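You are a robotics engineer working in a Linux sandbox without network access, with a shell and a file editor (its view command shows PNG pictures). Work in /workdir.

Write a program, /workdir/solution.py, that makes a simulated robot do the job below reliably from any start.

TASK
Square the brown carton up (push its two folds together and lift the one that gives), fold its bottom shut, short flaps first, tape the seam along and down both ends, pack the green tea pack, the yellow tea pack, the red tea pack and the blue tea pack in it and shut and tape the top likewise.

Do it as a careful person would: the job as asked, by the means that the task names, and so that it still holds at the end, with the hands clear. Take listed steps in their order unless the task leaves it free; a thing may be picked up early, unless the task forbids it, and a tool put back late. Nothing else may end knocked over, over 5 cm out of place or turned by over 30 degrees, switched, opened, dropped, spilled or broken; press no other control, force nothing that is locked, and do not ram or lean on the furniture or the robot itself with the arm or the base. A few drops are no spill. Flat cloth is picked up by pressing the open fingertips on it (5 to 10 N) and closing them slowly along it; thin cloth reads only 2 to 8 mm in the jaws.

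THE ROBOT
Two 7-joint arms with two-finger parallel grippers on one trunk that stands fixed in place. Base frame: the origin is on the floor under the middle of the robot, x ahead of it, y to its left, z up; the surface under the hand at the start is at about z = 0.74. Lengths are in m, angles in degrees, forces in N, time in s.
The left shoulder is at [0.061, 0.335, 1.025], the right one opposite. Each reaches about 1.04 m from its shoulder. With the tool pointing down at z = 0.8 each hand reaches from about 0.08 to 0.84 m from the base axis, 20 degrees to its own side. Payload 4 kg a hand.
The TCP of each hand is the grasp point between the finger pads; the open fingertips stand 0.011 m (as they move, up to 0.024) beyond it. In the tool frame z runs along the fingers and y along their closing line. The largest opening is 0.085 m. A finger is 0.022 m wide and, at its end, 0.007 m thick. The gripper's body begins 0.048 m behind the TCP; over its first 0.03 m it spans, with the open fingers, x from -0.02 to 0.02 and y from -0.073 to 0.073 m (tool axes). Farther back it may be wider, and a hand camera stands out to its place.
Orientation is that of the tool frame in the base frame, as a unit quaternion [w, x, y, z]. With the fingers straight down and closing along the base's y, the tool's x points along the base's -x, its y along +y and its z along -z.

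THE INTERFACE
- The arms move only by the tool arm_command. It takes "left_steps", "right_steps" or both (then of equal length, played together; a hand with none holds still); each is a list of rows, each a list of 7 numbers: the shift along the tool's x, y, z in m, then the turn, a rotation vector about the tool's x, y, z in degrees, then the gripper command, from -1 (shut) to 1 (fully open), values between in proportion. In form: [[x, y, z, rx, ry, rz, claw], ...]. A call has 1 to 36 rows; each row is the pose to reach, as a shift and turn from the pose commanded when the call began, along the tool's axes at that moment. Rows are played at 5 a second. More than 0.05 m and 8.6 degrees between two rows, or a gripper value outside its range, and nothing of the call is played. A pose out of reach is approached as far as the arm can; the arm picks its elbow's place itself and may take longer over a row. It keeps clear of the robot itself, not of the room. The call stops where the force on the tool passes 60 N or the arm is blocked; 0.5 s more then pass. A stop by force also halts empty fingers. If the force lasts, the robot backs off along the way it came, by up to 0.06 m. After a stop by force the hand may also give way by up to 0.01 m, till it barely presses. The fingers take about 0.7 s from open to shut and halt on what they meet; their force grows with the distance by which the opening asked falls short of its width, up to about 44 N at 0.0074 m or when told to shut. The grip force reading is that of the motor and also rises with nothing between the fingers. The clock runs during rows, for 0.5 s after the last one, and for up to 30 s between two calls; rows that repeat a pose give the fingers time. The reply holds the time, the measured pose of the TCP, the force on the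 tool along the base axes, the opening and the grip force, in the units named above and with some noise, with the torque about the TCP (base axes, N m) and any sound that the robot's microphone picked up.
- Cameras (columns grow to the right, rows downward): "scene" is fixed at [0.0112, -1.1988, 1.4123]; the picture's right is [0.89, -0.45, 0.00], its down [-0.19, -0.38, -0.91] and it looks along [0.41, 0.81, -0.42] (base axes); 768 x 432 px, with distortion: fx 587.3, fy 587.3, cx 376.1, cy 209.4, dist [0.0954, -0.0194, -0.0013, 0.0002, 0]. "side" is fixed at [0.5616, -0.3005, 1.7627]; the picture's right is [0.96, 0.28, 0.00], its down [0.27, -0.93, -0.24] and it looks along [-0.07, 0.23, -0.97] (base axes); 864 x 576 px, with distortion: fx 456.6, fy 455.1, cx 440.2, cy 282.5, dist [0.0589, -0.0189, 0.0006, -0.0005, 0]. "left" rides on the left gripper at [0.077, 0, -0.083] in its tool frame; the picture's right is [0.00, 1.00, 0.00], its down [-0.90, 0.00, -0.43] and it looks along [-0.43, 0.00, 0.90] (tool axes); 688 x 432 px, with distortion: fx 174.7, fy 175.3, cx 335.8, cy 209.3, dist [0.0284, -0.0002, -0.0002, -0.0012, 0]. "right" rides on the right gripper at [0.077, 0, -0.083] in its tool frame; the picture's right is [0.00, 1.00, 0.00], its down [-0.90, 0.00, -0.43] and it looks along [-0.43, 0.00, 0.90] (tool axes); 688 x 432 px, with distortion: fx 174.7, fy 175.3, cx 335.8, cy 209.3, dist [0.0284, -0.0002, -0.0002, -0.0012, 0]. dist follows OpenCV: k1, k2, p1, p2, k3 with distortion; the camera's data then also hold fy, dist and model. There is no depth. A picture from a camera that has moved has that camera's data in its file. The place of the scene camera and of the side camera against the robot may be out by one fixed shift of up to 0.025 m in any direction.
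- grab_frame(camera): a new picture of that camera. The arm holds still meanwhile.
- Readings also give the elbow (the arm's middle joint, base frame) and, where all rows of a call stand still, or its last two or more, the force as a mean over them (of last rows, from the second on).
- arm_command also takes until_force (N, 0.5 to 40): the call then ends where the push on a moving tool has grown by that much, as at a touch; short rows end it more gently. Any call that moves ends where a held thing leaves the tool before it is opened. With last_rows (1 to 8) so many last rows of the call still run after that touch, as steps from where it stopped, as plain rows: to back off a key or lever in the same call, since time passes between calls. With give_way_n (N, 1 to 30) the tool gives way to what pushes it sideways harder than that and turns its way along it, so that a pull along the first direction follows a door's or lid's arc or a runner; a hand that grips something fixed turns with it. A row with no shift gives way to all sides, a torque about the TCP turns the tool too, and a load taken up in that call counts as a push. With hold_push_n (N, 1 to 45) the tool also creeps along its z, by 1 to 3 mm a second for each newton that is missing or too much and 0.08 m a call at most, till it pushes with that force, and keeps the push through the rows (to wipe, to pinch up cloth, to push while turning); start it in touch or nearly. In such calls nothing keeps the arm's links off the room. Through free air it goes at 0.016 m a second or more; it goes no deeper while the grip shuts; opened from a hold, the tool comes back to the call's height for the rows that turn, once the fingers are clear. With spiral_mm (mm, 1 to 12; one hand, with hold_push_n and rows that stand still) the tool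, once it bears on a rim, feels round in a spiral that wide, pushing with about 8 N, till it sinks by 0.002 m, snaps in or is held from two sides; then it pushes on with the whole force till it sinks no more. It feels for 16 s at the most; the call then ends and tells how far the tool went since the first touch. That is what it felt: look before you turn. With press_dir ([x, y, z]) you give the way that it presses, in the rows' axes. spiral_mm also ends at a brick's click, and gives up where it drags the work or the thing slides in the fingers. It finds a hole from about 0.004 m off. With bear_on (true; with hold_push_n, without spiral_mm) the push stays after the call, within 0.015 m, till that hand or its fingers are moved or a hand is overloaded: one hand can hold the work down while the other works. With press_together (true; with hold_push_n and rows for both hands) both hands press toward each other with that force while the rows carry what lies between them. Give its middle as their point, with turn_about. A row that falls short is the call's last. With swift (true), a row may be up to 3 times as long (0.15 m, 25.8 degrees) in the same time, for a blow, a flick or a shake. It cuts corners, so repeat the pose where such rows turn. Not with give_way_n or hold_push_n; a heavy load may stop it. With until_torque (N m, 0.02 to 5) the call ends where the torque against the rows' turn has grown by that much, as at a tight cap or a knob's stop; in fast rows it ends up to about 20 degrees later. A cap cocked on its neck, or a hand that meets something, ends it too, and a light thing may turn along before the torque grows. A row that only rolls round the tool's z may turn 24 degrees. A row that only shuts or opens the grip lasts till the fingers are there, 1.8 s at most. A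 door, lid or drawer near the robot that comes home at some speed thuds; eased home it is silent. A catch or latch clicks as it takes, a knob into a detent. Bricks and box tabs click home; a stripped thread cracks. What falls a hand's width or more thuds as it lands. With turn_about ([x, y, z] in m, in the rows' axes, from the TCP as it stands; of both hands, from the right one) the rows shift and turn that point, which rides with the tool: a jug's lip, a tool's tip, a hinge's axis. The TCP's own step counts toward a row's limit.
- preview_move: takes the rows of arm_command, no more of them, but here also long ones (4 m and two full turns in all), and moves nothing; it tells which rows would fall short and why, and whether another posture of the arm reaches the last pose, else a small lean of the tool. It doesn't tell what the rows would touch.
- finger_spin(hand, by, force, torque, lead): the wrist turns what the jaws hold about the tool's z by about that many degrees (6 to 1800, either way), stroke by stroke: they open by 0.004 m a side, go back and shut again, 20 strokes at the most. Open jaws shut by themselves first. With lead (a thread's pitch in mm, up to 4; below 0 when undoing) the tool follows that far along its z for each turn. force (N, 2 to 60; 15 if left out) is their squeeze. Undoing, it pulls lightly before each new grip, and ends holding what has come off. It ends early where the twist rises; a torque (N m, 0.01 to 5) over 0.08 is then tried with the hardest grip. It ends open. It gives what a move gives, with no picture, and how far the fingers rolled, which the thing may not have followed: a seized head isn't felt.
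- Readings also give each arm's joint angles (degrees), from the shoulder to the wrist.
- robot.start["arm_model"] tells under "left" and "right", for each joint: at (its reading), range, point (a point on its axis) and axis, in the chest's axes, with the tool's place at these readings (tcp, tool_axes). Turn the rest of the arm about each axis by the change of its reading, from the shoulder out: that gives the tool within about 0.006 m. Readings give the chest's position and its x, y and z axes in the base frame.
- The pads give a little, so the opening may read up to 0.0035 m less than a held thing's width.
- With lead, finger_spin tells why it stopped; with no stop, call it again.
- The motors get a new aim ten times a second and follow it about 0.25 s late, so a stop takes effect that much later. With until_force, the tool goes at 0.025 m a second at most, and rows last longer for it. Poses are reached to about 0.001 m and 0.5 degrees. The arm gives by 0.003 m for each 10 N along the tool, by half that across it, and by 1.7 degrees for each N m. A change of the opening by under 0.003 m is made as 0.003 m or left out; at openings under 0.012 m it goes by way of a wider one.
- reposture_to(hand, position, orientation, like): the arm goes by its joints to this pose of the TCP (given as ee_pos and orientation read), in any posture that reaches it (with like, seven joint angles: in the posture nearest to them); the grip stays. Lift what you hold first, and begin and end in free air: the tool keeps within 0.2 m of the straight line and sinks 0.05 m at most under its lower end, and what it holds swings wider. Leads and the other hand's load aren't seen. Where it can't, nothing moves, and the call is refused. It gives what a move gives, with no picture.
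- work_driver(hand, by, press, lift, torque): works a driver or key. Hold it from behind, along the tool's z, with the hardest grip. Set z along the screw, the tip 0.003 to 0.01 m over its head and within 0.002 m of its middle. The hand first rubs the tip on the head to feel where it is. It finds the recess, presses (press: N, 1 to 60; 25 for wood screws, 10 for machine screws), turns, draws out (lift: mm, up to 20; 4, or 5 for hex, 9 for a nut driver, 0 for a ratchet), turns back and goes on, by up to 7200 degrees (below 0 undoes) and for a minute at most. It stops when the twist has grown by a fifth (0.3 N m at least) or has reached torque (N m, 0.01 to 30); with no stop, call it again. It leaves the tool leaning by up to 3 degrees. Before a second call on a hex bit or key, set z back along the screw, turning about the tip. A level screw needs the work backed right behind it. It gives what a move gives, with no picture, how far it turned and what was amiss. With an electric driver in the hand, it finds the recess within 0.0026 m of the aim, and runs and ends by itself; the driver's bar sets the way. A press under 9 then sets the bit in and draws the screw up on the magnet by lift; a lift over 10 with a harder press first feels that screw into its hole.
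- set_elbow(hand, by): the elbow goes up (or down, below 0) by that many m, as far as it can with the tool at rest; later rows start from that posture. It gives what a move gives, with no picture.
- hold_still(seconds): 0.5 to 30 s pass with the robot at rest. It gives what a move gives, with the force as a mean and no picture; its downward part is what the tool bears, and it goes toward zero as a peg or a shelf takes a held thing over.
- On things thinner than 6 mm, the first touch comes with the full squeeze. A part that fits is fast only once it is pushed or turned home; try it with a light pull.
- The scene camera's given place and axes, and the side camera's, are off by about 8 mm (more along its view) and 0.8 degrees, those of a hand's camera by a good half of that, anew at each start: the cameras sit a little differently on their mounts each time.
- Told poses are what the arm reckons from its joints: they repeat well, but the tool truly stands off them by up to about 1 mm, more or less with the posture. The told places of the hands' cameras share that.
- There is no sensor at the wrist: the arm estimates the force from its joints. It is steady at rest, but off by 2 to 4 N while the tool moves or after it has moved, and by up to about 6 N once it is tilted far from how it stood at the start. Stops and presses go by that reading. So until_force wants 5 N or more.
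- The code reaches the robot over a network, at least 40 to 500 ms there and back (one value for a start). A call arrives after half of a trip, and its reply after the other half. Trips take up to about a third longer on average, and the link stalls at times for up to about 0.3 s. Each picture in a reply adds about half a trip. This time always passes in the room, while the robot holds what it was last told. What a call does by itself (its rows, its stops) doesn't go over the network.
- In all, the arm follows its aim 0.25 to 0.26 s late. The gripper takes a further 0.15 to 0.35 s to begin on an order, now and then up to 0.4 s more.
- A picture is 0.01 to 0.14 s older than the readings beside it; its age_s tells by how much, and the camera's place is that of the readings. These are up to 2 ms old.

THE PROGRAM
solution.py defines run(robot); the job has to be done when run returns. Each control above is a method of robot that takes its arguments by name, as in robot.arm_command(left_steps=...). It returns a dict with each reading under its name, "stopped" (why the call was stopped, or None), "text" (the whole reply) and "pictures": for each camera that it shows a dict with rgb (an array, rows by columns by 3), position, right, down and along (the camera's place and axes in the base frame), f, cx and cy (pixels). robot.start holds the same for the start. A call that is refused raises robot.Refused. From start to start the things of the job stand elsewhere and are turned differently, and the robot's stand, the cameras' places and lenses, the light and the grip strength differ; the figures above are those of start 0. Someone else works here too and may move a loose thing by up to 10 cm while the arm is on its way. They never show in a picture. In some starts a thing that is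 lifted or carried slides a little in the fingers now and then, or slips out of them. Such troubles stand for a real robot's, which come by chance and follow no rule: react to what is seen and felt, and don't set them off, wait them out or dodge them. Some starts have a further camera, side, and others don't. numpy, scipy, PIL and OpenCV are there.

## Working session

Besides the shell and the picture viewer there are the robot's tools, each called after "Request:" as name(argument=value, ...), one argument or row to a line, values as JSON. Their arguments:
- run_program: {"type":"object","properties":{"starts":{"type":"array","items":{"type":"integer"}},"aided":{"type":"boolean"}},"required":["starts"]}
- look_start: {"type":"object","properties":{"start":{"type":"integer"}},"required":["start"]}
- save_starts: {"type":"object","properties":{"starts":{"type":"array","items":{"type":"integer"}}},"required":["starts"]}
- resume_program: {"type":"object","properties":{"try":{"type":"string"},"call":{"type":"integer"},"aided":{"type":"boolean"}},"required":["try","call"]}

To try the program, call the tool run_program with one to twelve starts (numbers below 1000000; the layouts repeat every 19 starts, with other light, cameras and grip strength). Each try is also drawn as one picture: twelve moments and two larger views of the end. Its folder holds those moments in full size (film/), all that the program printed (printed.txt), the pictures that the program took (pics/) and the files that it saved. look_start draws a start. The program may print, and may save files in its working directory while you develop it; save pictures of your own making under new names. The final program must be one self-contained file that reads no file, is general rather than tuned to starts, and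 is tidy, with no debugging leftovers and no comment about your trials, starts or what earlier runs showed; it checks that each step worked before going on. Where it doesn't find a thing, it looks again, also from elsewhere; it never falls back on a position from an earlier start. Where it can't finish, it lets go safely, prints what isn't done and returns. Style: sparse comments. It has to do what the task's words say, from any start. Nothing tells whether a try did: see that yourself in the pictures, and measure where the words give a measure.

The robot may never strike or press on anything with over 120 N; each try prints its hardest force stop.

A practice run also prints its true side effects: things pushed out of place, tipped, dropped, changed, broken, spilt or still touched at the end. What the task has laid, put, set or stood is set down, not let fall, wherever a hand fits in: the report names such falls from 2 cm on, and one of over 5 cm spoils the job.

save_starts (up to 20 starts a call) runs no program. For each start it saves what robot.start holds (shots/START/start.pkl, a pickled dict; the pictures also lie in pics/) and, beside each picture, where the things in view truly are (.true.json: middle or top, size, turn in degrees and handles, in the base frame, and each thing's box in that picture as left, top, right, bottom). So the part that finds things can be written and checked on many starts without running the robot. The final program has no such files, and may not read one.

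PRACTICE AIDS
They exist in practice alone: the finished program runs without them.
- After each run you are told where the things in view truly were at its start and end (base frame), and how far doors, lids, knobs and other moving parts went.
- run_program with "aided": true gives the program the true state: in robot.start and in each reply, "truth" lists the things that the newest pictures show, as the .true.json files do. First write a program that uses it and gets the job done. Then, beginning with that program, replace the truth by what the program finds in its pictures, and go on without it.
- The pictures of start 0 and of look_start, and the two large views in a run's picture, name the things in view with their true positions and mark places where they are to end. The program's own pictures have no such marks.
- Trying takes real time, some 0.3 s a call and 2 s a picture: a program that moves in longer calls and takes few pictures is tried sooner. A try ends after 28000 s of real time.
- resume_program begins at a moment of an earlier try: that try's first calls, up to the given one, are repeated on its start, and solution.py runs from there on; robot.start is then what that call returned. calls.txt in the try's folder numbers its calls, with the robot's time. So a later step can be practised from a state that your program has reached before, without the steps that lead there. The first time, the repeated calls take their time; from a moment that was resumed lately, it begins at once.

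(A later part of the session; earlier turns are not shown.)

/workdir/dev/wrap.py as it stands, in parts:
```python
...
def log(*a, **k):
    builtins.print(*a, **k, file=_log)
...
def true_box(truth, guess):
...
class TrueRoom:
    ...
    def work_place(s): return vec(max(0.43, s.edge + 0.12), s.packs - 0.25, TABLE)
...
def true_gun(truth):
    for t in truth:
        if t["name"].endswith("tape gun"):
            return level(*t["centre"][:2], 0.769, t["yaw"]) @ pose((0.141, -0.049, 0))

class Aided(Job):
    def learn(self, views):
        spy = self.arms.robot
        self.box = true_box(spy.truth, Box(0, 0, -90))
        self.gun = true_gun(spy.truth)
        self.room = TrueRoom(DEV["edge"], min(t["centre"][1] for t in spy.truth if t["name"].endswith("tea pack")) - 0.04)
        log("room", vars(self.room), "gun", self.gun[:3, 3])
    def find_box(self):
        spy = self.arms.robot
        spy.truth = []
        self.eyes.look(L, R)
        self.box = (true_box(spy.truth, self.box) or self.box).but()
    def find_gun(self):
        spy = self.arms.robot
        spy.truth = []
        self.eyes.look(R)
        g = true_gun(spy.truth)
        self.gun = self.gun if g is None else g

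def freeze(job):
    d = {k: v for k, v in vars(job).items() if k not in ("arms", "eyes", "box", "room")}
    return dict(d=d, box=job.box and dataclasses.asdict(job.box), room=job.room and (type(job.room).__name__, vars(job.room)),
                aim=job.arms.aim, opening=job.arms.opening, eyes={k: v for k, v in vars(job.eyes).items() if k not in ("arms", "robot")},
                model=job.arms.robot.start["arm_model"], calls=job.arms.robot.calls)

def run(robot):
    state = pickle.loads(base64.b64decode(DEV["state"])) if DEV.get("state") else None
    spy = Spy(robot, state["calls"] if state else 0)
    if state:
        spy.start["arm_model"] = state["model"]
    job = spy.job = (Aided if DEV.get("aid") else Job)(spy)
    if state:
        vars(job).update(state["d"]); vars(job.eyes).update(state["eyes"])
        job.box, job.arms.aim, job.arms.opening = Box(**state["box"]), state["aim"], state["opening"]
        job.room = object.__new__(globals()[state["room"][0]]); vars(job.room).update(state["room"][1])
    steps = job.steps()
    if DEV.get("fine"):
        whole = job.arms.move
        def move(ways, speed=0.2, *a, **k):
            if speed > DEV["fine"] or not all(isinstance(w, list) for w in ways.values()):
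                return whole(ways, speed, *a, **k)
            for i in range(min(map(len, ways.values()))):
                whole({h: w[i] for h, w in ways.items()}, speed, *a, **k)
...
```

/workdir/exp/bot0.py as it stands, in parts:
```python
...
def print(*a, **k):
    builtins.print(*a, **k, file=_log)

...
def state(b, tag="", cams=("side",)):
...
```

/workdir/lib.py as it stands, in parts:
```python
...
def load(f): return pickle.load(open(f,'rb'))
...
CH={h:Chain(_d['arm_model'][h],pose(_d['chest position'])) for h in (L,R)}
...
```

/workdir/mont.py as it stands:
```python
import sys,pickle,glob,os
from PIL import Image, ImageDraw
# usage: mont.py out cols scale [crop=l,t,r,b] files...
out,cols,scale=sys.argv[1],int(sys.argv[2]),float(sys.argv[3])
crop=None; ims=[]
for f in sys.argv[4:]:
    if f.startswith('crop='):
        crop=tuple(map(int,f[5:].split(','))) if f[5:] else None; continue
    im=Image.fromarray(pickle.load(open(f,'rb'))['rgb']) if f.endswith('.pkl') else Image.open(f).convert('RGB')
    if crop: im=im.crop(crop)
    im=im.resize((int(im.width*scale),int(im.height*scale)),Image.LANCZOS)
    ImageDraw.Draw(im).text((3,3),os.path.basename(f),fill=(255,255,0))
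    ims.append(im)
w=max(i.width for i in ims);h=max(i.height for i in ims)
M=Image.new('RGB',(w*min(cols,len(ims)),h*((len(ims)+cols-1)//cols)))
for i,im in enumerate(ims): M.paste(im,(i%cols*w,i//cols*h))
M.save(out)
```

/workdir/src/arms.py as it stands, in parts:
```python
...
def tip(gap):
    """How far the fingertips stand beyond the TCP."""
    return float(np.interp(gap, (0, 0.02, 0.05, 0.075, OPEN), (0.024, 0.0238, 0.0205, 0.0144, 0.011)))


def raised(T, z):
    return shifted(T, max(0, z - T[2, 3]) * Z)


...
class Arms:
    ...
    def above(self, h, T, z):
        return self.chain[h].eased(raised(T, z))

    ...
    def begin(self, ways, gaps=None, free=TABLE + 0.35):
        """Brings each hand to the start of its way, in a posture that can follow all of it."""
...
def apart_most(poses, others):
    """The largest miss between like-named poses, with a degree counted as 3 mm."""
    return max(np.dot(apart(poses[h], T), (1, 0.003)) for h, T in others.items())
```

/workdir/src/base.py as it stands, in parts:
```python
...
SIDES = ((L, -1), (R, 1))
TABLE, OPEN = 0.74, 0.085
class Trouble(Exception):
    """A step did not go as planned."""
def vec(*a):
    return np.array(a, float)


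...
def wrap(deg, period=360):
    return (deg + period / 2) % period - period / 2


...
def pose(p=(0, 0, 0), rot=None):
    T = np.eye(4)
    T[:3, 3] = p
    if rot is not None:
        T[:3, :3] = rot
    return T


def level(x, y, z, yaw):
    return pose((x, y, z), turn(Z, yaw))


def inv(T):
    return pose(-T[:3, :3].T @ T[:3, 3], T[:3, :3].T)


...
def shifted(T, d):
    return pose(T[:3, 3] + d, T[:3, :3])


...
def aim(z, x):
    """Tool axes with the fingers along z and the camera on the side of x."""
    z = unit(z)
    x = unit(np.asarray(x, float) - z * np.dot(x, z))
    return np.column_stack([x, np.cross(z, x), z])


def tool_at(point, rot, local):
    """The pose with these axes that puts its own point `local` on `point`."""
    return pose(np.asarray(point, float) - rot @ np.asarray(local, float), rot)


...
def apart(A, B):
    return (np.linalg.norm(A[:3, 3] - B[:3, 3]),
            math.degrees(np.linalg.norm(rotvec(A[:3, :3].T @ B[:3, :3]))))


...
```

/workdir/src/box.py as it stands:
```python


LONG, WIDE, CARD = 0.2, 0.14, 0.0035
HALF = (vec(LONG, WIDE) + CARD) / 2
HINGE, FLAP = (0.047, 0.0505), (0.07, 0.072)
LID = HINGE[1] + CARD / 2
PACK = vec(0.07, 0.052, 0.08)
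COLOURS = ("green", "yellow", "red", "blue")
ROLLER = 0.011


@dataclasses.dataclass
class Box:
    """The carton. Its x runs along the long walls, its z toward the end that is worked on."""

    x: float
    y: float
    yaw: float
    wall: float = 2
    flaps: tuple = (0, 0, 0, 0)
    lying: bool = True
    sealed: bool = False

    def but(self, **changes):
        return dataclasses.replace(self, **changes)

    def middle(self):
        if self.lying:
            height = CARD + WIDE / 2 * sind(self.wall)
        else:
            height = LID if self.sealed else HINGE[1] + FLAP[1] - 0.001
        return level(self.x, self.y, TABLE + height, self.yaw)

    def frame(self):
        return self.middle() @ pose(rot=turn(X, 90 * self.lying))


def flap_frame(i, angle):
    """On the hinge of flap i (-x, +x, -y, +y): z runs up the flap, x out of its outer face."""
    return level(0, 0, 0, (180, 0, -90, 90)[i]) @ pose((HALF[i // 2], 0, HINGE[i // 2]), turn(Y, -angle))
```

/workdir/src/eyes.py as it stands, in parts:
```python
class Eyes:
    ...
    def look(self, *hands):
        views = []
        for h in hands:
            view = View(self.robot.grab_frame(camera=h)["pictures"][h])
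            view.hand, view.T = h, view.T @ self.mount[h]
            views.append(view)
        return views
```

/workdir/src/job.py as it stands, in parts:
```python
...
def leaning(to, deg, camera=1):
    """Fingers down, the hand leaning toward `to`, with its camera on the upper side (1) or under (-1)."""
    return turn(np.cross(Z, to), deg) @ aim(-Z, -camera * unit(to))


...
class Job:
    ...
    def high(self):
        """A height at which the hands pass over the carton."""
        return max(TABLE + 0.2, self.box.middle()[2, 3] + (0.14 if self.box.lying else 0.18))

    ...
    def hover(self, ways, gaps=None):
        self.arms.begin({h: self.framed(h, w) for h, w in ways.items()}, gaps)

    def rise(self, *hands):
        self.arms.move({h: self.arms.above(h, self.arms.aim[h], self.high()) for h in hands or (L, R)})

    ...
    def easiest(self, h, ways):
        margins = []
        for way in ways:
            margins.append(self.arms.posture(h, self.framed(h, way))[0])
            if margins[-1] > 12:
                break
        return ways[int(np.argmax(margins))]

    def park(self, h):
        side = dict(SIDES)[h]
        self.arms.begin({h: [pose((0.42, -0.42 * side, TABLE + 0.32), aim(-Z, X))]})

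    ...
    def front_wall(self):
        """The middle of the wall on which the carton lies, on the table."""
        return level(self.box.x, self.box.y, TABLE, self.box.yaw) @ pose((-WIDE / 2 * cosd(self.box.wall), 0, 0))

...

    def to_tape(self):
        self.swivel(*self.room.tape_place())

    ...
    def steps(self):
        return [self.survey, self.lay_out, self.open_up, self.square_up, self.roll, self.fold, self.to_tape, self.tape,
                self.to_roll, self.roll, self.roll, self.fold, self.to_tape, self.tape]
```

```bash
cd /workdir && ./lg . take_gun:13 | sed 's/ f.90 90 90 90.//'
```

```text
runs/033_start16
95 [177] take_gun:13 R:F-1,0,-1 g22.4 | 0.390 -0.201 y-152.6 w89.9
96 [180] tape:28 R:F-1,0,0 g22.0 | 0.390 -0.200 y-152.4 w89.8
97 [182] tape:29 R:F2,1,-1 g22.8 | 0.390 -0.200 y-152.4 w89.8
98 [183] tape:29 R:F2,2,-1 g23.2 | 0.390 -0.200 y-152.4 w89.8
99 [184] tape:29 R:F2,0,-2 g23.2 | 0.390 -0.200 y-152.4 w89.8
100 [185] tape:29 R:F2,0,-2 g23.2 | 0.390 -0.200 y-152.4 w89.8
101 [186] tape:29 R:F3,1,-1 g23.2 | 0.390 -0.200 y-152.4 w89.8
102 [187] tape:29 R:F2,1,0 g23.2 | 0.390 -0.200 y-152.4 w89.8
103 [188] tape:29 R:F2,0,-1 g23.6 | 0.390 -0.200 y-152.4 w89.8
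104 [190] tape:29 R:F2,2,-2 g26.8 | 0.390 -0.200 y-152.4 w89.8
105 [191] tape:29 R:F3,3,0 g30.0 | 0.390 -0.200 y-152.4 w89.8
106 [193] tape:30 L:F0,1,0 g72.8 | 0.252 -0.281 y-147.9 w89.9 f[87 87 51 51] >stopped in row 4 (left hand): the held thing left the tool; the commanded pose is now the measured one
107 [194] tape:30 L:F0,1,-1 g76.0 R:F0,1,-1 g22.0 | 0.252 -0.281 y-147.9 w89.9 f[87 87 51 51]
108 [198] tape:31 L:F2,-2,-1 g76.0 | 0.232 -0.235 y-127.8 w89.9 f[87 87 51 51]
109 [205] tape:32 R:F6,3,-1 g22.0 | 0.202 -0.254 y-132.8 w87.2 f[89 89 50 62]
110 [206] tape:33 L:F2,-1,0 g76.0 | 0.205 -0.262 y-137.3 w87.2 f[89 89 50 67]
111 [208] tape:34 L:F2,0,0 g76.0 | 0.205 -0.262 y-137.3 w87.2 f[89 89 50 67]
112 [209] tape:35 R:e2,0,0 F6,3,0 g22.4 | 0.205 -0.264 y-138.2 w87.2 f[89 89 50 67]
113 [210] tape:35 R:F3,0,1 g22.4 | 0.205 -0.263 y-138.3 w87.2 f[89 89 50 67]
114 [210] tape:35 R:F1,-1,1 g22.4 | 0.206 -0.263 y-138.3 w87.2 f[89 89 50 67]
115 [211] tape:35 R:F3,0,1 g22.0 | 0.206 -0.263 y-138.3 w87.2 f[89 89 50 67]
116 [213] tape:35 R:e2,0,2 F4,2,3 g22.0 | 0.206 -0.263 y-138.3 w87.2 f[89 89 50 71]
117 [214] tape:35 R:e1,0,2 F2,2,5 g22.4 | 0.206 -0.263 y-138.3 w87.2 f[89 89 50 74]
118 [215] tape:35 R:e1,0,2 F3,1,6 g22.8 | 0.206 -0.263 y-138.3 w87.2 f[89 89 50 82]
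119 [218] tape:36 R:e-207,22,-24 F-1,0,3 g0.0 | 0.207 -0.263 y-138.7 w87.3 f[89 89 50 53] >stopped in row 11 (right hand): the held thing left the tool; the commanded pose is now the measure
120 [222] tape:36 L:F2,0,1 g76.0 R:F0,0,3 g0.0 | 0.207 -0.263 y-138.8 w87.4 f[89 89 50 52]
121 [223] tape:38 L:F1,-1,-1 g76.0 | 0.207 -0.263 y-138.8 w87.4 f[89 89 50 52]
122 [228] lay_gun:3 R:F-1,-2,-1 g0.0 | 0.207 -0.263 y-139.1 w87.4 f[88 89 50 52]
123 [229] lay_gun:4 R:F1,0,1 g0.0 | 0.207 -0.263 y-139.1 w87.5 f[88 89 50 52]
124 [230] lay_gun:5 R:F0,0,-1 g60.0 | 0.207 -0.263 y-139.1 w87.5 f[88 89 50 52]
125 [232] lay_gun:6 R:F0,0,1 g60.0 | 0.207 -0.263 y-139.1 w87.5 f[88 89 50 52]
126 [233] lay_gun:7 R:F1,0,0 g60.0 | 0.207 -0.263 y-139.1 w87.5 f[88 89 50 52]
127 [238] inspect:2 L:F2,0,0 g84.7 R:F-1,0,1 g84.7 | 0.207 -0.263 y-139.0 w87.6 f[88 89 50 52]
== 8 to_roll cpu 3
130 [242] approach:4 L:F1,0,-2 g60.0 R:F-1,-1,0 g60.0 | 0.207 -0.263 y-139.0 w87.6 f[88 89 50 52]
133 [245] approach:4 L:F1,0,-1 g60.0 R:F0,1,1 g60.0 | 0.207 -0.263 y-139.1 w87.7 f[88 88 50 52]
136 [248] handle:2 L:F2,-2,-1 g60.0 R:F0,0,0 g60.0 | 0.207 -0.263 y-139.1 w87.7 f[88 88 50 52]
137 [250] handle:3 L:e-6,5,0 F-6,12,3 g61.2 R:e4,-4,1 F8,-11,0 g60.0 | 0.207 -0.262 y-139.1 w88.2 f[88 88 50 52]
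138 [255] handle:4 L:e-10,-2,0 F-9,0,1 g60.4 R:e4,-1,1 F12,-2,2 g60.4 | 0.427 -0.279 y-98.3 w89.6 f[87 87 50 51]
139 [256] handle:5 L:e10,-1,1 F-1,-1,-1 g60.0 R:e-10,1,1 F-1,0,4 g60.4 | 0.430 -0.277 y-99.5 w89.9 f[87 87 50 51] >stopped in row 3 (left hand): the held thing left the tool; the commanded p
140 [257] handle:5 L:F0,0,1 g60.0 R:F0,-1,0 g60.0 | 0.430 -0.277 y-99.5 w89.9 f[87 87 50 51]
141 [259] handle:7 L:e0,0,-2 F0,0,0 g60.0 R:F0,0,1 g60.0 | 0.430 -0.277 y-99.5 w89.9 f[87 87 50 51]
== 9 roll cpu 5
142 [262] approach:4 L:F0,-1,1 g60.0 | 0.430 -0.277 y-99.5 w89.9 f[87 87 50 51]
143 [268] approach:4 reposture_to L:F1,-1,1 g60.0 | 0.430 -0.277 y-99.5 w89.9 f[87 87 50 51]
144 [270] approach:4 R:F1,0,-1 g60.0 | 0.430 -0.277 y-99.5 w89.9 f[87 87 50 51]
145 [279] approach:4 reposture_to R:F0,0,2 g60.0 | 0.430 -0.277 y-99.5 w89.9 f[87 87 50 51]
146 [280] approach:4 L:F1,-1,0 g60.0 R:F1,-1,2 g60.0 | 0.430 -0.277 y-99.5 w89.9 f[87 87 50 51]
149 [283] handle:2 L:F2,-2,2 g60.0 R:F0,0,2 g60.0 | 0.430 -0.277 y-99.5 w89.9 f[87 87 50 51]
150 [284] handle:3 L:e3,6,0 F4,9,2 g61.2 R:e1,-8,0 F1,-11,3 g61.2 | 0.433 -0.278 y-99.6 w89.9 f[87 87 50 50]
151 [291] handle:4 L:e3,6,0 F3,12,-1 g61.6 R:e0,-7,0 F-2,-12,3 g61.6 | 0.431 -0.278 y-98.5 w89.9 f[87 87 50 50] off 48mm 90d
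152 [292] handle:5 L:e-2,-8,0 F3,-1,-3 g60.0 R:e1,7,1 F0,-1,2 g60.0 | 0.429 -0.279 y-98.0 w89.9 f[87 87 50 50] off 48mm 90d >stopped in row 4 (left hand): the held thing left the tool; the c
153 [293] handle:5 L:F2,-2,-2 g60.0 R:F0,0,1 g60.0 | 0.429 -0.279 y-98.0 w89.9 f[87 87 50 50] off 48mm 90d
154 [295] handle:7 L:F2,-1,-2 g60.0 R:F0,-1,4 g60.0 | 0.429 -0.279 y-98.0 w90.1 f[1 0 0 0] other [87. 87. 50. 50.]
== 10 roll cpu 6
155 [300] approach:4 L:F2,0,0 g60.0 R:F1,-1,2 g60.0 | 0.429 -0.279 y-98.0 w90.1 f[1 0 0 0] other [87. 87. 50. 50.]
158 [302] handle:2 L:F2,-1,1 g60.0 R:F1,1,1 g60.0 | 0.429 -0.279 y-98.0 w90.1 f[1 0 0 0] other [87. 87. 50. 50.]
159 [303] handle:3 L:e4,7,-1 F4,9,-1 g61.2 R:e1,-7,0 F0,-11,1 g61.2 | 0.432 -0.279 y-98.1 w90.1 f[1 0 0 0] other [87. 87. 50. 50.]
160 [307] handle:4 L:e5,7,1 F3,11,0 g61.6 R:e0,-7,1 F-1,-13,6 g61.6 | 0.434 -0.278 y-99.2 w90.6 f[1 0 0 0] off 19mm 89d
161 [308] handle:5 L:e-1,-10,1 F2,0,-2 g60.0 R:e1,10,0 F0,1,3 g60.0 | 0.422 -0.277 y-98.3 w90.4 f[1 0 0 0] off 17mm 77d other [88. 87. 52. 58.] >stopped in row 3 (left hand): the held thing 
162 [309] handle:5 L:F0,-1,-2 g60.0 R:F0,1,3 g60.0 | 0.293 -0.256 y-92.7 w90.1 f[1 0 0 0] other [87. 87. 50. 50.]
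163 [311] handle:7 L:F2,-1,-3 g60.0 R:F0,0,2 g60.0 | 0.293 -0.256 y-92.7 w90.1 f[1 0 0 0] off 21mm 90d other [50. 87. 87. 50.]
```

```bash
cd /workdir && ./lg . "^87" take_gun:13 | sed 's/ f.90 90 90 90.//'; ls last/film; python3 mont.py tmp/a.png 2 1 last/film/0[4567]*; ./py - <<'E'
from lib import *
for r in ('030','033'):
  for f in sorted(glob.glob(f'runs/{r}*/v09*.pkl')):
    p=load(f); print(f,p['gun'][:3,3],[ (t['centre'],t['yaw']) for t in p['truth'] if 'gun' in t['name']])
E
```

```text
runs/033_start16
87 [158] tape:26 L:e1,-1,13 F0,1,19 g81.5 | 0.390 -0.201 y-152.6 w89.9
88 [161] take_gun:5 R:F0,0,0 g60.0 | 0.390 -0.201 y-152.6 w89.9
89 [166] take_gun:5 reposture_to R:F0,0,0 g60.0 | 0.390 -0.201 y-152.6 w89.9
90 [167] take_gun:5 R:F0,0,0 g60.0 | 0.390 -0.201 y-152.6 w89.9
91 [169] take_gun:6 R:F-1,0,0 g60.0 | 0.390 -0.201 y-152.6 w89.9
93 [172] take_gun:11 R:F0,-1,0 g60.0 | 0.390 -0.201 y-152.5 w89.9
94 [174] take_gun:12 R:F0,0,0 g22.0 | 0.390 -0.201 y-152.5 w89.9
95 [177] take_gun:13 R:F-1,0,-1 g22.4 | 0.390 -0.201 y-152.6 w89.9
00_149s.png
01_159s.png
02_167s.png
03_187s.png
04_198s.png
05_209s.png
06_222s.png
07_238s.png
08_255s.png
09_284s.png
10_300s.png
11_311s.png
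runs/030_start16/v092.pkl [ 0.5999 -0.5353  0.769 ] [([0.455, -0.519, 0.769], 7.0)]
runs/033_start16/v092.pkl [ 0.5999 -0.5353  0.769 ] [([0.455, -0.519, 0.769], 7.0)]
```

View /workdir/tmp/a.png

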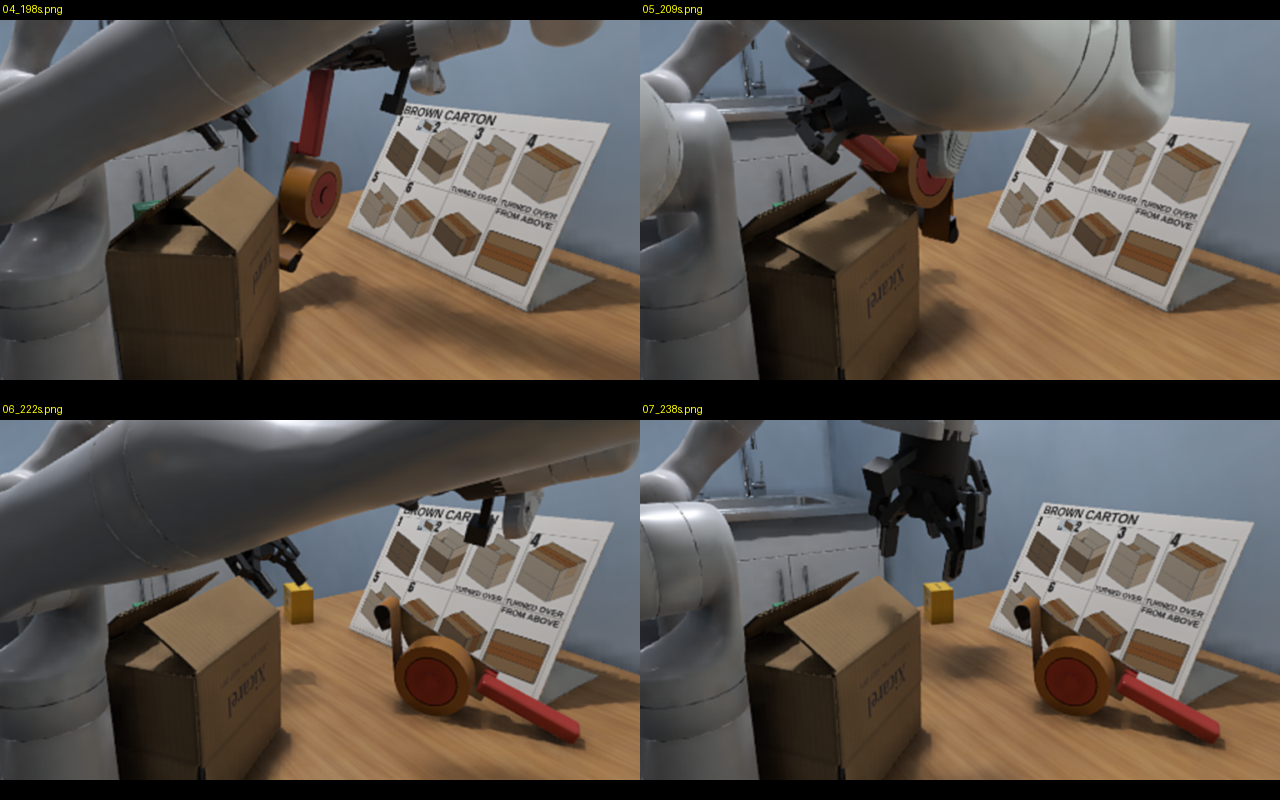

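```bash
cd /workdir
python3 - <<'E'
s=open('src/box.py').read()
s=s.replace('''def flap_frame(''','''@dataclasses.dataclass
class Pack:
    """A tea pack, with its sizes along its own level axes and upward."""

    x: float
    y: float
    yaw: float
    size: tuple = PACK
    floor: float = TABLE

    def top(self):
        return level(self.x, self.y, self.floor + self.size[2], self.yaw)


def flap_frame(''').replace("PACK = vec(0.07, 0.052, 0.08)","PACK = (0.07, 0.052, 0.08)")
open('src/box.py','w').write(s)
s=open('src/job.py').read()
s=s.replace('''    def to_tape(self):''','''    def pick(self, h, colour, goal):
        """Takes a pack by its top, in a posture from which the hand gets to the goal."""
        arms = self.arms
        for _ in range(4):
            before = self.packs[colour].top()
            ways = [[before @ pose(rot=aim(-Z, s * Y))] for s in (1, -1)]
            way = self.easiest(h, [w + [arms.above(h, T, self.high()) for T in (w[0], goal)] + [goal] for w in ways])
            self.hover({h: way}, {h: OPEN})
            arms.move({h: shifted(way[0], 0.05 * Z)})
            self.find_pack(h, colour)
            if np.dot(apart(before, self.packs[colour].top()), (1, 0.001)) < 0.02:
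                break
            self.rise(h)
        grip = self.packs[colour].top() @ inv(before) @ way[0]
        arms.move({h: [shifted(grip, 0.025 * Z), grip]}, 0.1)
        arms.grip({h: PACK[0] - 0.0035})
        arms.move({h: arms.above(h, grip, TABLE + 0.19)})

    def set_down(self, h, T):
        arms = self.arms
        arms.move({h: shifted(T, 0.014 * Z)}, 0.15)
        arms.move({h: shifted(T, -0.002 * Z)}, 0.015, until_force=6)
        arms.grip({h: 0.082})
        arms.move({h: shifted(T, 0.035 * Z)})

    def stow(self, colour, row, end):
        arms = self.arms

        def slot(x, z=0.0):
            return self.box.middle() @ pose((x, 0.031 * row, PACK[2] + 2 * CARD - LID + z), aim(-Z, -row * Y))

        pack = self.packs[colour]
        if math.dist((pack.x, pack.y), arms.chain[R].points[1][:2]) > 0.68:
            x, y, _ = self.room.work_place()
            nearer = Pack(x - 0.03, y + 0.19, 0)
            T = nearer.top() @ pose(rot=aim(-Z, Y))
            self.park(R)
            self.pick(L, colour, T)
            arms.begin({L: [raised(T, TABLE + 0.19), T]})
            self.set_down(L, T)
            self.packs[colour] = nearer
            self.rise(L)
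        self.park(L)
        self.pick(R, colour, slot(0.028 * end))
        arms.move({R: arms.above(R, arms.aim[R], TABLE + 0.28)})
        arms.begin({R: [slot(0.028 * end, 0.195), slot(0.028 * end)]})
        self.find_box(R)
        arms.move({R: [slot(0.028 * end, 0.195)]})
        self.set_down(R, slot(0.028 * end))
        if end < 0:
            arms.opening[R] = 0
            arms.move({R: [slot(0.028, 0.035)]}, 0.05)
            arms.move({R: [slot(0.028, 0.003), slot(-0.018, 0.003), slot(-0.005, 0.003)]}, 0.06)
        self.rise(R)

    def fill(self):
        for k, colour in enumerate(COLOURS):
            self.stow(colour, (1, -1)[k // 2], (-1, 1)[k % 2])

    def to_tape(self):''').replace("self.roll, self.roll, self.fold,","self.roll, self.roll, self.fill, self.fold,")
open('src/job.py','w').write(s)
s=open('dev/wrap.py').read()
s=s.replace('''    def find_box(self):
        spy = self.arms.robot
        spy.truth = []
        self.eyes.look(L, R)
''','''    def find_pack(self, h, colour):
        spy = self.arms.robot
        spy.truth = []
        self.eyes.look(h)
        self.packs[colour] = true_packs(spy.truth).get(colour, self.packs[colour])
    def find_box(self, *hands):
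        spy = self.arms.robot
        spy.truth = []
        self.eyes.look(*hands or (L, R))
''').replace('''        self.gun = true_gun(spy.truth)
        self.room''','''        self.gun = true_gun(spy.truth)
        self.packs = true_packs(spy.truth)
        self.room''').replace('''class Aided(Job):''','''def true_packs(truth):
    return {t["name"].split()[0]: Pack(*t["centre"][:2], t["yaw"]) for t in truth if t["name"].endswith("tea pack")}

class Aided(Job):''')
s=s.replace('''    d = {k: v for k, v in vars(job).items() if k not in ("arms", "eyes", "box", "room")}
    return dict(d=d,''','''    d = {k: v for k, v in vars(job).items() if k not in ("arms", "eyes", "box", "room", "packs")}
    return dict(d=d, packs={c: dataclasses.asdict(p) for c, p in job.packs.items()},''')
s=s.replace('''        job.room = object''','''        job.packs = {c: Pack(**p) for c, p in state.get("packs", {}).items()}
        job.room = object''')
open('dev/wrap.py','w').write(s)
E
./py - <<'E'
from lib import *
p=load('runs/026_start16/v002.pkl'); print([(t['name'],t.get('size'),t.get('yaw')) for t in p['truth'] if 'pack' in t['name']])
print(CH[R].points[1], np.degrees(CH[R].low))
E
./mk aid=1 edge=0.33
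```

```text
Traceback (most recent call last):
  File "<stdin>", line 2, in <module>
  File "/workdir/lib.py", line 6, in load
    def load(f): return pickle.load(open(f,'rb'))
                                    ~~~~^^^^^^^^
FileNotFoundError: [Errno 2] No such file or directory: 'runs/026_start16/v002.pkl'
```

```bash
cd /workdir && ./py - <<'E'
from lib import *
p=load(sorted(glob.glob('runs/026_start16/v*.pkl'))[0]); print([(t['name'],t.get('size'),t.get('yaw')) for t in p['truth'] if 'pack' in t['name']])
print(CH[R].points[1], np.degrees(CH[R].low))
E
```

```text
[('tea pack', [0.07, 0.052, 0.08], -179.0), ('tea pack', [0.07, 0.052, 0.08], -102.0), ('tea pack', [0.07, 0.052, 0.08], -16.0), ('tea pack', [0.07, 0.052, 0.08], 77.0)]
[ 0.0572 -0.3346  1.0249] [-175. -126. -175.    2. -175. -117. -175.]
```

```bash
cd /workdir && python3 - <<'E'
s=open('dev/wrap.py').read()
s=s.replace('''    return {t["name"].split()[0]: Pack(*t["centre"][:2], t["yaw"]) for t in truth if t["name"].endswith("tea pack")}''','''    return list({tuple(t["centre"]): Pack(*t["centre"][:2], t["yaw"]) for t in truth if t["name"].endswith("tea pack")}.values())''')
s=s.replace("self.packs = true_packs(spy.truth)","self.packs = dict(zip(COLOURS, true_packs(spy.truth)))")
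s=s.replace('''        self.packs[colour] = true_packs(spy.truth).get(colour, self.packs[colour])''','''        old = self.packs[colour]
        p = self.packs[colour] = min(true_packs(spy.truth), key=lambda p: math.hypot(p.x - old.x, p.y - old.y))
        p.yaw = old.yaw + wrap(p.yaw - old.yaw, 180)''')
open('dev/wrap.py','w').write(s)
E
./mk aid=1 edge=0.33
```

```text
(no output)
```

Request:
run_program(
  starts=[18],
  aided=true,
)

```text
start 18: the program ran to its end; ended at 28 s after 24 calls; force stops 0; side effects: none; picture: runs/034_start18/film.png
truly, at the start (base frame, m): brown carton middle [0.495, -0.165, 0.742], turned -99.0 degrees; tea pack middle [0.347, 0.006, 0.78], turned -178.0 degrees; brown carton inside top [0.451, -0.158, 0.813], turned -99.0 degrees; tea pack middle [0.53, 0.144, 0.78], turned -96.0 degrees; tea pack middle [0.633, 0.176, 0.78], turned -82.0 degrees; tea pack middle [0.605, 0.039, 0.78], turned 132.0 degrees; brown carton left bottom flap middle [0.418, -0.123, 0.748], turned to 0.0 degrees (shut 90.0, open 0.0); brown carton front bottom flap middle [0.409, -0.152, 0.742], turned to 0.0 degrees (shut 90.0, open 0.0); brown carton left wall middle [0.499, -0.135, 0.748], turned to 2.0 degrees (shut 90.0, open 0.0); brown carton back bottom flap middle [0.388, -0.29, 0.751], turned to 0.0 degrees (shut 90.0, open 0.0); brown carton back wall middle [0.473, -0.303, 0.751], turned to 178.0 degrees (shut 90.0, open 0.0); brown carton left top flap middle [0.581, -0.148, 0.748], turned to 0.0 degrees (shut 90.0, open 0.0); brown carton front top flap middle [0.58, -0.179, 0.742], turned to 0.0 degrees (shut 90.0, open 0.0); brown carton back top flap middle [0.558, -0.317, 0.751], turned to 0.0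 degrees (shut 90.0, open 0.0)
truly, at the end (base frame, m): tea pack middle [0.347, 0.006, 0.78], turned -178.0 degrees; brown carton inside top [0.433, -0.18, 0.813], turned -95.0 degrees; tea pack middle [0.53, 0.144, 0.78], turned -96.0 degrees; tea pack middle [0.633, 0.176, 0.78], turned -82.0 degrees; tea pack middle [0.605, 0.039, 0.78], turned 132.0 degrees; brown carton left wall middle [0.48, -0.154, 0.748], turned to 2.0 degrees (shut 90.0, open 0.0); brown carton back wall middle [0.465, -0.323, 0.751], turned to 178.0 degrees (shut 90.0, open 0.0); brown carton left bottom flap middle [0.398, -0.147, 0.748], turned to 0.0 degrees (shut 90.0, open 0.0); brown carton left top flap middle [0.562, -0.161, 0.748], turned to 0.0 degrees (shut 90.0, open 0.0); brown carton back bottom flap middle [0.379, -0.316, 0.751], turned to 0.0 degrees (shut 90.0, open 0.0); brown carton back top flap middle [0.551, -0.331, 0.751], turned to 0.0 degrees (shut 90.0, open 0.0); brown carton front bottom flap middle [0.391, -0.176, 0.742], turned to 0.0 degrees (shut 90.0, open 0.0); brown carton front top flap middle [0.563, -0.191, 0.742], turned to 0.0 degrees (shut 90.0, open 0.0); red tape gun middle [0.602, -0.511, 0.769], turned 7.0 degrees; carton leaflet middle [0.864, -0.14, 0.873], turned -85.0 degrees
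truly, parts that move: brown carton left bottom flap turns from 90 (shut) to 0 (open) degrees: 0 at the start, 0 to 0 on the way, 0 at the end; brown carton front bottom flap turns from 90 (shut) to 0 (open) degrees: 0 at the start, 0 to 0 on the way, 0 at the end; brown carton left wall turns from 90 (shut) to 0 (open) degrees: 2 at the start, 2 to 2 on the way, 2 at the end; brown carton back bottom flap turns from 90 (shut) to 0 (open) degrees: 0 at the start, 0 to 0 on the way, 0 at the end; brown carton back wall turns from 90 (shut) to 0 (open) degrees: 178 at the start, 178 to 178 on the way, 178 at the end; brown carton left top flap turns from 90 (shut) to 0 (open) degrees: 0 at the start, 0 to 0 on the way, 0 at the end; brown carton front top flap turns from 90 (shut) to 0 (open) degrees: 0 at the start, 0 to 0 on the way, 0 at the end; brown carton back top flap turns from 90 (shut) to 0 (open) degrees: 0 at the start, 0 to 0 on the way, 0 at the end
```

```bash
cd /workdir && ./lg . | grep -v "approach\|survey" | sed 's/ f.90 90 90 90.//' | cut -c1-150 | head -120
```

```text
runs/034_start18
room {'edge': 0.33, 'packs': -0.034} gun [ 0.7479 -0.5425  0.769 ]
== 1 lay_out cpu 2
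21 [24] lay_out:7 L:F0,-2,0 g75.2 R:F0,0,-2 g75.2 | 0.484 -0.234 y-99.0 w2.0 f[0 0 0 0]
22 [26] lay_out:8 L:e3,1,7 F2,3,10 g76.0 R:e3,2,7 F2,3,16 g77.3 | 0.474 -0.253 y-94.7 w2.0 f[0 0 0 0]
23 [28] lay_out:9 L:e0,1,-99 F0,-2,0 g74.3 R:e-1,0,-99 F-1,-1,-1 g74.8 | 0.471 -0.254 y-95.0 w2.0 f[0 0 0 0] >stopped in row 3 (left hand): the held t
^^^^^^^^^^
  File "solution.py", line 283, in move
    self.last = self.robot.arm_command(**steps, **options)
                ~~~~~~~~~~~~~~~~~~~~~~^^^^^^^^^^^^^^^^^^^^
  File "solution.py", line 887, in call
    r = getattr(self.robot, name)(**k)
           ~~~~~~~~~~~~^^
Refused: row 1 steps farther than a row can; nothing moved
```

```bash
cd /workdir && python3 - <<'E'
s=open('src/arms.py').read()
s=s.replace('''                rows = [wanted | r for r in rows[int(re.search(r"\\d+", why).group()):] or rows[-1:]]
            elif why or apart_most(self.aim, wanted) > 0.01:
                raise Trouble(why or "a pose was out of reach")
            else:
                rows = rows[36:]
''','''                rest = rows[int(re.search(r"\\d+", why).group()) - 1:] or rows[-1:]
                return self.move({h: [r.get(h, T) for r in rest] for h, T in wanted.items()}, speed, spin, **options)
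            if why or apart_most(self.aim, wanted) > 0.01:
                raise Trouble(why or "a pose was out of reach")
            rows = rows[36:]
''')
open('src/arms.py','w').write(s)
E
./mk aid=1 edge=0.33 run=34 first=1
```

```text
resume runs/034_start18 call 17
```

```bash
cd /workdir && ./mk aid=1 edge=0.33
```

```text
(no output)
```

Request:
run_program(
  starts=[18],
  aided=true,
)

```text
start 18: the program ran to its end; ended at 48 s after 35 calls; force stops 0; side effects: none; picture: runs/035_start18/film.png
truly, at the start (base frame, m): brown carton middle [0.495, -0.165, 0.742], turned -99.0 degrees; tea pack middle [0.347, 0.006, 0.78], turned -178.0 degrees; brown carton inside top [0.451, -0.158, 0.813], turned -99.0 degrees; tea pack middle [0.53, 0.144, 0.78], turned -96.0 degrees; tea pack middle [0.633, 0.176, 0.78], turned -82.0 degrees; tea pack middle [0.605, 0.039, 0.78], turned 132.0 degrees; brown carton left bottom flap middle [0.418, -0.123, 0.748], turned to 0.0 degrees (shut 90.0, open 0.0); brown carton front bottom flap middle [0.409, -0.152, 0.742], turned to 0.0 degrees (shut 90.0, open 0.0); brown carton left wall middle [0.499, -0.135, 0.748], turned to 2.0 degrees (shut 90.0, open 0.0); brown carton back bottom flap middle [0.388, -0.29, 0.751], turned to 0.0 degrees (shut 90.0, open 0.0); brown carton back wall middle [0.473, -0.303, 0.751], turned to 178.0 degrees (shut 90.0, open 0.0); brown carton left top flap middle [0.581, -0.148, 0.748], turned to 0.0 degrees (shut 90.0, open 0.0); brown carton front top flap middle [0.58, -0.179, 0.742], turned to 0.0 degrees (shut 90.0, open 0.0); brown carton back top flap middle [0.558, -0.317, 0.751], turned to 0.0 degrees (shut 90.0, open 0.0)
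truly, at the end (base frame, m): tea pack middle [0.347, 0.006, 0.78], turned -178.0 degrees; brown carton inside top [0.43, -0.214, 0.813], turned -95.0 degrees; tea pack middle [0.53, 0.144, 0.78], turned -96.0 degrees; tea pack middle [0.633, 0.176, 0.78], turned -82.0 degrees; tea pack middle [0.605, 0.039, 0.78], turned 132.0 degrees; brown carton back wall middle [0.462, -0.357, 0.751], turned to 178.0 degrees (shut 90.0, open 0.0); brown carton left wall middle [0.478, -0.188, 0.748], turned to 2.0 degrees (shut 90.0, open 0.0); brown carton back top flap middle [0.548, -0.365, 0.75], turned to 0.2 degrees (shut 90.0, open 0.0); brown carton back bottom flap middle [0.376, -0.349, 0.75], turned to 0.2 degrees (shut 90.0, open 0.0); brown carton left top flap middle [0.56, -0.195, 0.748], turned to 0.1 degrees (shut 90.0, open 0.0); brown carton left bottom flap middle [0.396, -0.18, 0.748], turned to 0.1 degrees (shut 90.0, open 0.0); red tape gun middle [0.602, -0.511, 0.769], turned 7.0 degrees; brown carton front top flap middle [0.561, -0.225, 0.742], turned to 0.0 degrees (shut 90.0, open 0.0); brown carton front bottom flap middle [0.389, -0.21, 0.742], turned to 0.0 degrees (shut 90.0, open 0.0); carton leaflet middle [0.864, -0.14, 0.873], turned -85.0 degrees
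truly, parts that move: brown carton left bottom flap turns from 90 (shut) to 0 (open) degrees: 0 at the start, 0 to 0.1 on the way, 0.1 at the end; brown carton front bottom flap turns from 90 (shut) to 0 (open) degrees: 0 at the start, 0 to 0 on the way, 0 at the end; brown carton left wall turns from 90 (shut) to 0 (open) degrees: 2 at the start, 2 to 2 on the way, 2 at the end; brown carton back bottom flap turns from 90 (shut) to 0 (open) degrees: 0 at the start, 0 to 0.2 on the way, 0.2 at the end; brown carton back wall turns from 90 (shut) to 0 (open) degrees: 178 at the start, 178 to 178 on the way, 178 at the end; brown carton left top flap turns from 90 (shut) to 0 (open) degrees: 0 at the start, 0 to 0.1 on the way, 0.1 at the end; brown carton front top flap turns from 90 (shut) to 0 (open) degrees: 0 at the start, 0 to 0 on the way, 0 at the end; brown carton back top flap turns from 90 (shut) to 0 (open) degrees: 0 at the start, 0 to 0.2 on the way, 0.2 at the end
```

```bash
cd /workdir && ./lg . "== 2" | grep -v "approach\|survey\|handle:[257]" | sed 's/ f.90 90 90 90.//' | cut -c1-140 | head -100
```

```text
runs/035_start18
== 2 open_up cpu 2
28 [35] open_up:13 L:F0,-1,0 g74.3 R:F0,0,-1 g74.3 | 0.472 -0.253 y-95.1 w2.0 f[0 0 0 0]
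29 [39] open_up:14 L:e5,14,0 F0,22,5 g74.8 R:e-1,-10,3 F-1,-18,3 g74.8 | 0.472 -0.265 y-95.5 w2.0 f[0 0 0 0] off 44mm 15d
30 [40] open_up:16 R:F-1,0,0 g74.3 | 0.469 -0.287 y-95.2 w2.0 f[0 0 0 0]
31 [41] open_up:17 L:F-1,-1,-1 g74.3 | 0.469 -0.287 y-95.2 w2.0 f[0 0 0 0]
32 [44] open_up:18 L:F0,-1,-1 g74.3 R:F0,0,-3 g74.3 | 0.469 -0.287 y-95.2 w2.0 f[0 0 0 0]
== 3 square_up cpu 2
Traceback (most recent call last):
  File "solution.py", line 1008, in run
    steps[i]()
    ~~~~~~~~^^
  File "solution.py", line 581, in square_up
    return plan()
  File "solution.py", line 572, in plan
    x += min(0.022 * sind(lean) * cosd(a) / sind(a), 0.012)
             ~~~~~~~~~~~~~~~~~~~~~~~~~~~~~^~~~~~~~~
ZeroDivisionError: float division by zero
```

```bash
cd /workdir && cat > dev/probe.py <<'E'

def probe(job):
    arms = job.arms
    def go(a, over, lean, z):
        C = job.front_wall()
        spots = {L: (-LONG / 2 + over, 0, z), R: (LONG / 2 + WIDE - over, 0, z + a)}
        arms.move({h: C @ tool_at(spots[h], leaning(s * X, lean[h]), (0.011, 0, tip(0.075))) for h, s in SIDES}, 0.05)
    for lean, z, seq in (({L: 12, R: 12}, 0.003, ((0, 0.008), (0, 0.014), (0.015, 0.014))),
                      ({L: 0, R: 0}, 0.003, ((0, 0.005), (0.02, 0.005), (0.02, 0.01), (0.02, 0.014))),
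                      ({L: 12, R: 0}, 0.003, ((0, 0.005), (0.02, 0.005), (0.02, 0.01), (0.02, 0.014)))):
        log("--", lean, z)
        go(0, -0.012, lean, z + 0.02); go(0, -0.012, lean, z)
        for a, over in seq:
            go(a, over, lean, z)
        go(0, 0.004, lean, z); go(0, -0.012, lean, z)
        job.box = true_box(arms.last["truth"], job.box).but()
E
./mk aid=1 edge=0.33 run=35 first=2 probe=27
```

```text
resume runs/035_start18 call 24
```

```bash
cd /workdir && sed -i 's/^    def go(a, over, lean, z):/    arms.aim = {h: arms.at(h) for h in (L, R)}; job.find_box()\n    def go(a, over, lean, z):/' dev/probe.py && ./mk aid=1 edge=0.33 run=35 first=2 probe=27
```

```text
resume runs/035_start18 call 24
```

Request:
resume_program(
  try="035_start18",
  call=27,
  aided=true,
)

```text
start 18: the program ran to its end; ended at 62 s after 26 calls; force stops 0; side effects: none; picture: runs/036_start18/film.png
truly, at the start (base frame, m): brown carton middle [0.495, -0.165, 0.742], turned -99.0 degrees; tea pack middle [0.347, 0.006, 0.78], turned -178.0 degrees; brown carton inside top [0.451, -0.158, 0.813], turned -99.0 degrees; tea pack middle [0.53, 0.144, 0.78], turned -96.0 degrees; tea pack middle [0.633, 0.176, 0.78], turned -82.0 degrees; tea pack middle [0.605, 0.039, 0.78], turned 132.0 degrees; brown carton left bottom flap middle [0.418, -0.123, 0.748], turned to 0.0 degrees (shut 90.0, open 0.0); brown carton front bottom flap middle [0.409, -0.152, 0.742], turned to 0.0 degrees (shut 90.0, open 0.0); brown carton left wall middle [0.499, -0.135, 0.748], turned to 2.0 degrees (shut 90.0, open 0.0); brown carton back bottom flap middle [0.388, -0.29, 0.751], turned to 0.0 degrees (shut 90.0, open 0.0); brown carton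 back wall middle [0.473, -0.303, 0.751], turned to 178.0 degrees (shut 90.0, open 0.0); brown carton left top flap middle [0.581, -0.148, 0.748], turned to 0.0 degrees (shut 90.0, open 0.0); brown carton front top flap middle [0.58, -0.179, 0.742], turned to 0.0 degrees (shut 90.0, open 0.0); brown carton back top flap middle [0.558, -0.317, 0.751], turned to 0.0 degrees (shut 90.0, open 0.0)
truly, at the end (base frame, m): tea pack middle [0.347, 0.006, 0.78], turned -178.0 degrees; brown carton inside top [0.432, -0.181, 0.813], turned -95.0 degrees; tea pack middle [0.53, 0.144, 0.78], turned -96.0 degrees; tea pack middle [0.633, 0.176, 0.78], turned -82.0 degrees; tea pack middle [0.605, 0.039, 0.78], turned 132.0 degrees; brown carton left wall middle [0.48, -0.156, 0.748], turned to 2.0 degrees (shut 90.0, open 0.0); brown carton back wall middle [0.464, -0.325, 0.751], turned to 178.0 degrees (shut 90.0, open 0.0); brown carton left top flap middle [0.562, -0.163, 0.748], turned to 0.0 degrees (shut 90.0, open 0.0); brown carton left bottom flap middle [0.398, -0.148, 0.748], turned to 0.0 degrees (shut 90.0, open 0.0); brown carton back top flap middle [0.55, -0.333, 0.751], turned to 0.0 degrees (shut 90.0, open 0.0); brown carton front top flap middle [0.563, -0.193, 0.742], turned to 0.0 degrees (shut 90.0, open 0.0); brown carton back bottom flap middle [0.378, -0.317, 0.751], turned to 0.0 degrees (shut 90.0, open 0.0); brown carton front bottom flap middle [0.391, -0.178, 0.742], turned to 0.0 degrees (shut 90.0, open 0.0); red tape gun middle [0.602, -0.511, 0.769], turned 7.0 degrees; carton leaflet middle [0.864, -0.14, 0.873], turned -85.0 degrees
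truly, parts that move: brown carton left bottom flap turns from 90 (shut) to 0 (open) degrees: 0 at the start, 0 to 0 on the way, 0 at the end; brown carton front bottom flap turns from 90 (shut) to 0 (open) degrees: 0 at the start, 0 to 0 on the way, 0 at the end; brown carton left wall turns from 90 (shut) to 0 (open) degrees: 2 at the start, 2 to 2 on the way, 2 at the end; brown carton back bottom flap turns from 90 (shut) to 0 (open) degrees: 0 at the start, 0 to 0 on the way, 0 at the end; brown carton back wall turns from 90 (shut) to 0 (open) degrees: 178 at the start, 178 to 178 on the way, 178 at the end; brown carton left top flap turns from 90 (shut) to 0 (open) degrees: 0 at the start, 0 to 0 on the way, 0 at the end; brown carton front top flap turns from 90 (shut) to 0 (open) degrees: 0 at the start, 0 to 0 on the way, 0 at the end; brown carton back top flap turns from 90 (shut) to 0 (open) degrees: 0 at the start, 0 to 0 on the way, 0 at the end
```

```bash
cd /workdir && ./lg . | sed 's/ f.[-0-9 ]*\]//' | cut -c1-120 | head -100
```

```text
runs/036_start18
-- {'left': 12, 'right': 12} 0.003
30 [37]  L:F2,-1,0 g74.3 R:F-1,0,0 g74.3 | 0.472 -0.253 y-95.1 w2.0
31 [38]  L:e1,0,2 F0,0,5 g74.8 R:e0,0,2 F-2,0,5 g74.8 | 0.472 -0.253 y-95.1 w2.0
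32 [39]  L:e2,7,2 F0,11,7 g75.2 R:e0,-8,1 F-1,-13,4 g75.2 | 0.472 -0.254 y-95.2 w2.0
33 [40]  L:e3,13,1 F-1,19,10 g76.4 R:e0,-14,1 F-3,-22,4 g75.2 | 0.472 -0.254 y-95.2 w2.0
34 [41]  L:e3,13,1 F-1,20,9 g76.4 R:e-1,-13,0 F-2,-19,-1 g75.2 | 0.472 -0.254 y-95.2 w2.0 off 7mm 2d
35 [42]  L:e1,3,2 F1,4,5 g74.8 R:e1,-4,1 F-2,-5,4 g74.8 | 0.472 -0.254 y-95.2 w2.0
36 [44]  L:e0,-3,2 F0,-2,0 g74.3 R:e1,2,2 F1,1,-1 g74.3 | 0.471 -0.254 y-95.1 w2.0 >stopped in row 2 (left hand): the he
37 [45]  L:e0,-1,2 F0,-4,2 g74.3 R:e1,2,2 F1,4,2 g74.8 | 0.471 -0.254 y-95.1 w2.0
-- {'left': 0, 'right': 0} 0.003
38 [46]  L:F0,0,-1 g74.3 R:F0,0,-3 g74.3 | 0.471 -0.254 y-95.1 w2.0
39 [47]  L:F1,-1,-1 g74.3 R:F0,1,-2 g74.3 | 0.471 -0.254 y-95.1 w2.0
40 [48]  L:e1,5,0 F-1,7,2 g74.3 R:e-1,-5,-1 F-1,-8,-3 g74.3 | 0.471 -0.254 y-95.4 w2.0
41 [49]  L:e1,5,0 F-1,7,2 g74.3 R:e0,-4,0 F0,-8,-3 g74.3 | 0.472 -0.254 y-95.4 w2.0 off 11mm 4d
42 [50]  L:e2,10,0 F-3,15,4 g74.8 R:e-1,-9,1 F0,-15,-2 g74.3 | 0.471 -0.254 y-95.5 w2.0 off 11mm 4d
43 [51]  L:e3,14,0 F-2,20,5 g75.2 R:e-1,-13,1 F-2,-22,-2 g74.3 | 0.472 -0.254 y-95.5 w2.0 off 11mm 4d
44 [52]  L:e2,4,0 F0,6,2 g74.3 R:e0,-4,0 F0,-8,-1 g74.3 | 0.472 -0.254 y-95.5 w2.0
45 [53]  L:F-1,-1,0 g74.3 R:F0,0,-1 g74.3 | 0.471 -0.255 y-95.3 w2.0
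-- {'left': 12, 'right': 0} 0.003
46 [54]  L:F0,-2,-2 g74.3 R:F0,1,-2 g74.3 | 0.471 -0.255 y-95.3 w2.0
47 [55]  L:e0,0,2 F0,-1,4 g74.8 R:F0,2,0 g74.3 | 0.471 -0.255 y-95.3 w2.0
48 [57]  L:e2,6,2 F-1,7,6 g75.2 R:e0,-4,0 F0,-7,-2 g74.3 | 0.471 -0.254 y-95.4 w2.0
49 [58]  L:e2,6,2 F-1,6,6 g75.2 R:e0,-4,0 F1,-6,-3 g74.3 | 0.471 -0.254 y-95.3 w2.0 off 11mm 4d
50 [59]  L:e3,10,2 F-1,13,7 g75.6 R:e-1,-9,0 F0,-14,-2 g74.3 | 0.471 -0.254 y-95.4 w2.0 off 11mm 4d
51 [59]  L:e3,14,1 F-2,18,8 g76.0 R:e-1,-13,0 F-1,-20,-2 g74.3 | 0.471 -0.254 y-95.4 w2.0 off 11mm 4d
52 [61]  L:e2,4,2 F-1,5,5 g74.8 R:e0,-4,0 F0,-5,-1 g74.3 | 0.471 -0.255 y-95.4 w2.0
53 [62]  L:e0,-2,2 F-1,-5,3 g74.3 R:F0,2,-1 g74.3 | 0.471 -0.255 y-95.2 w2.0
```

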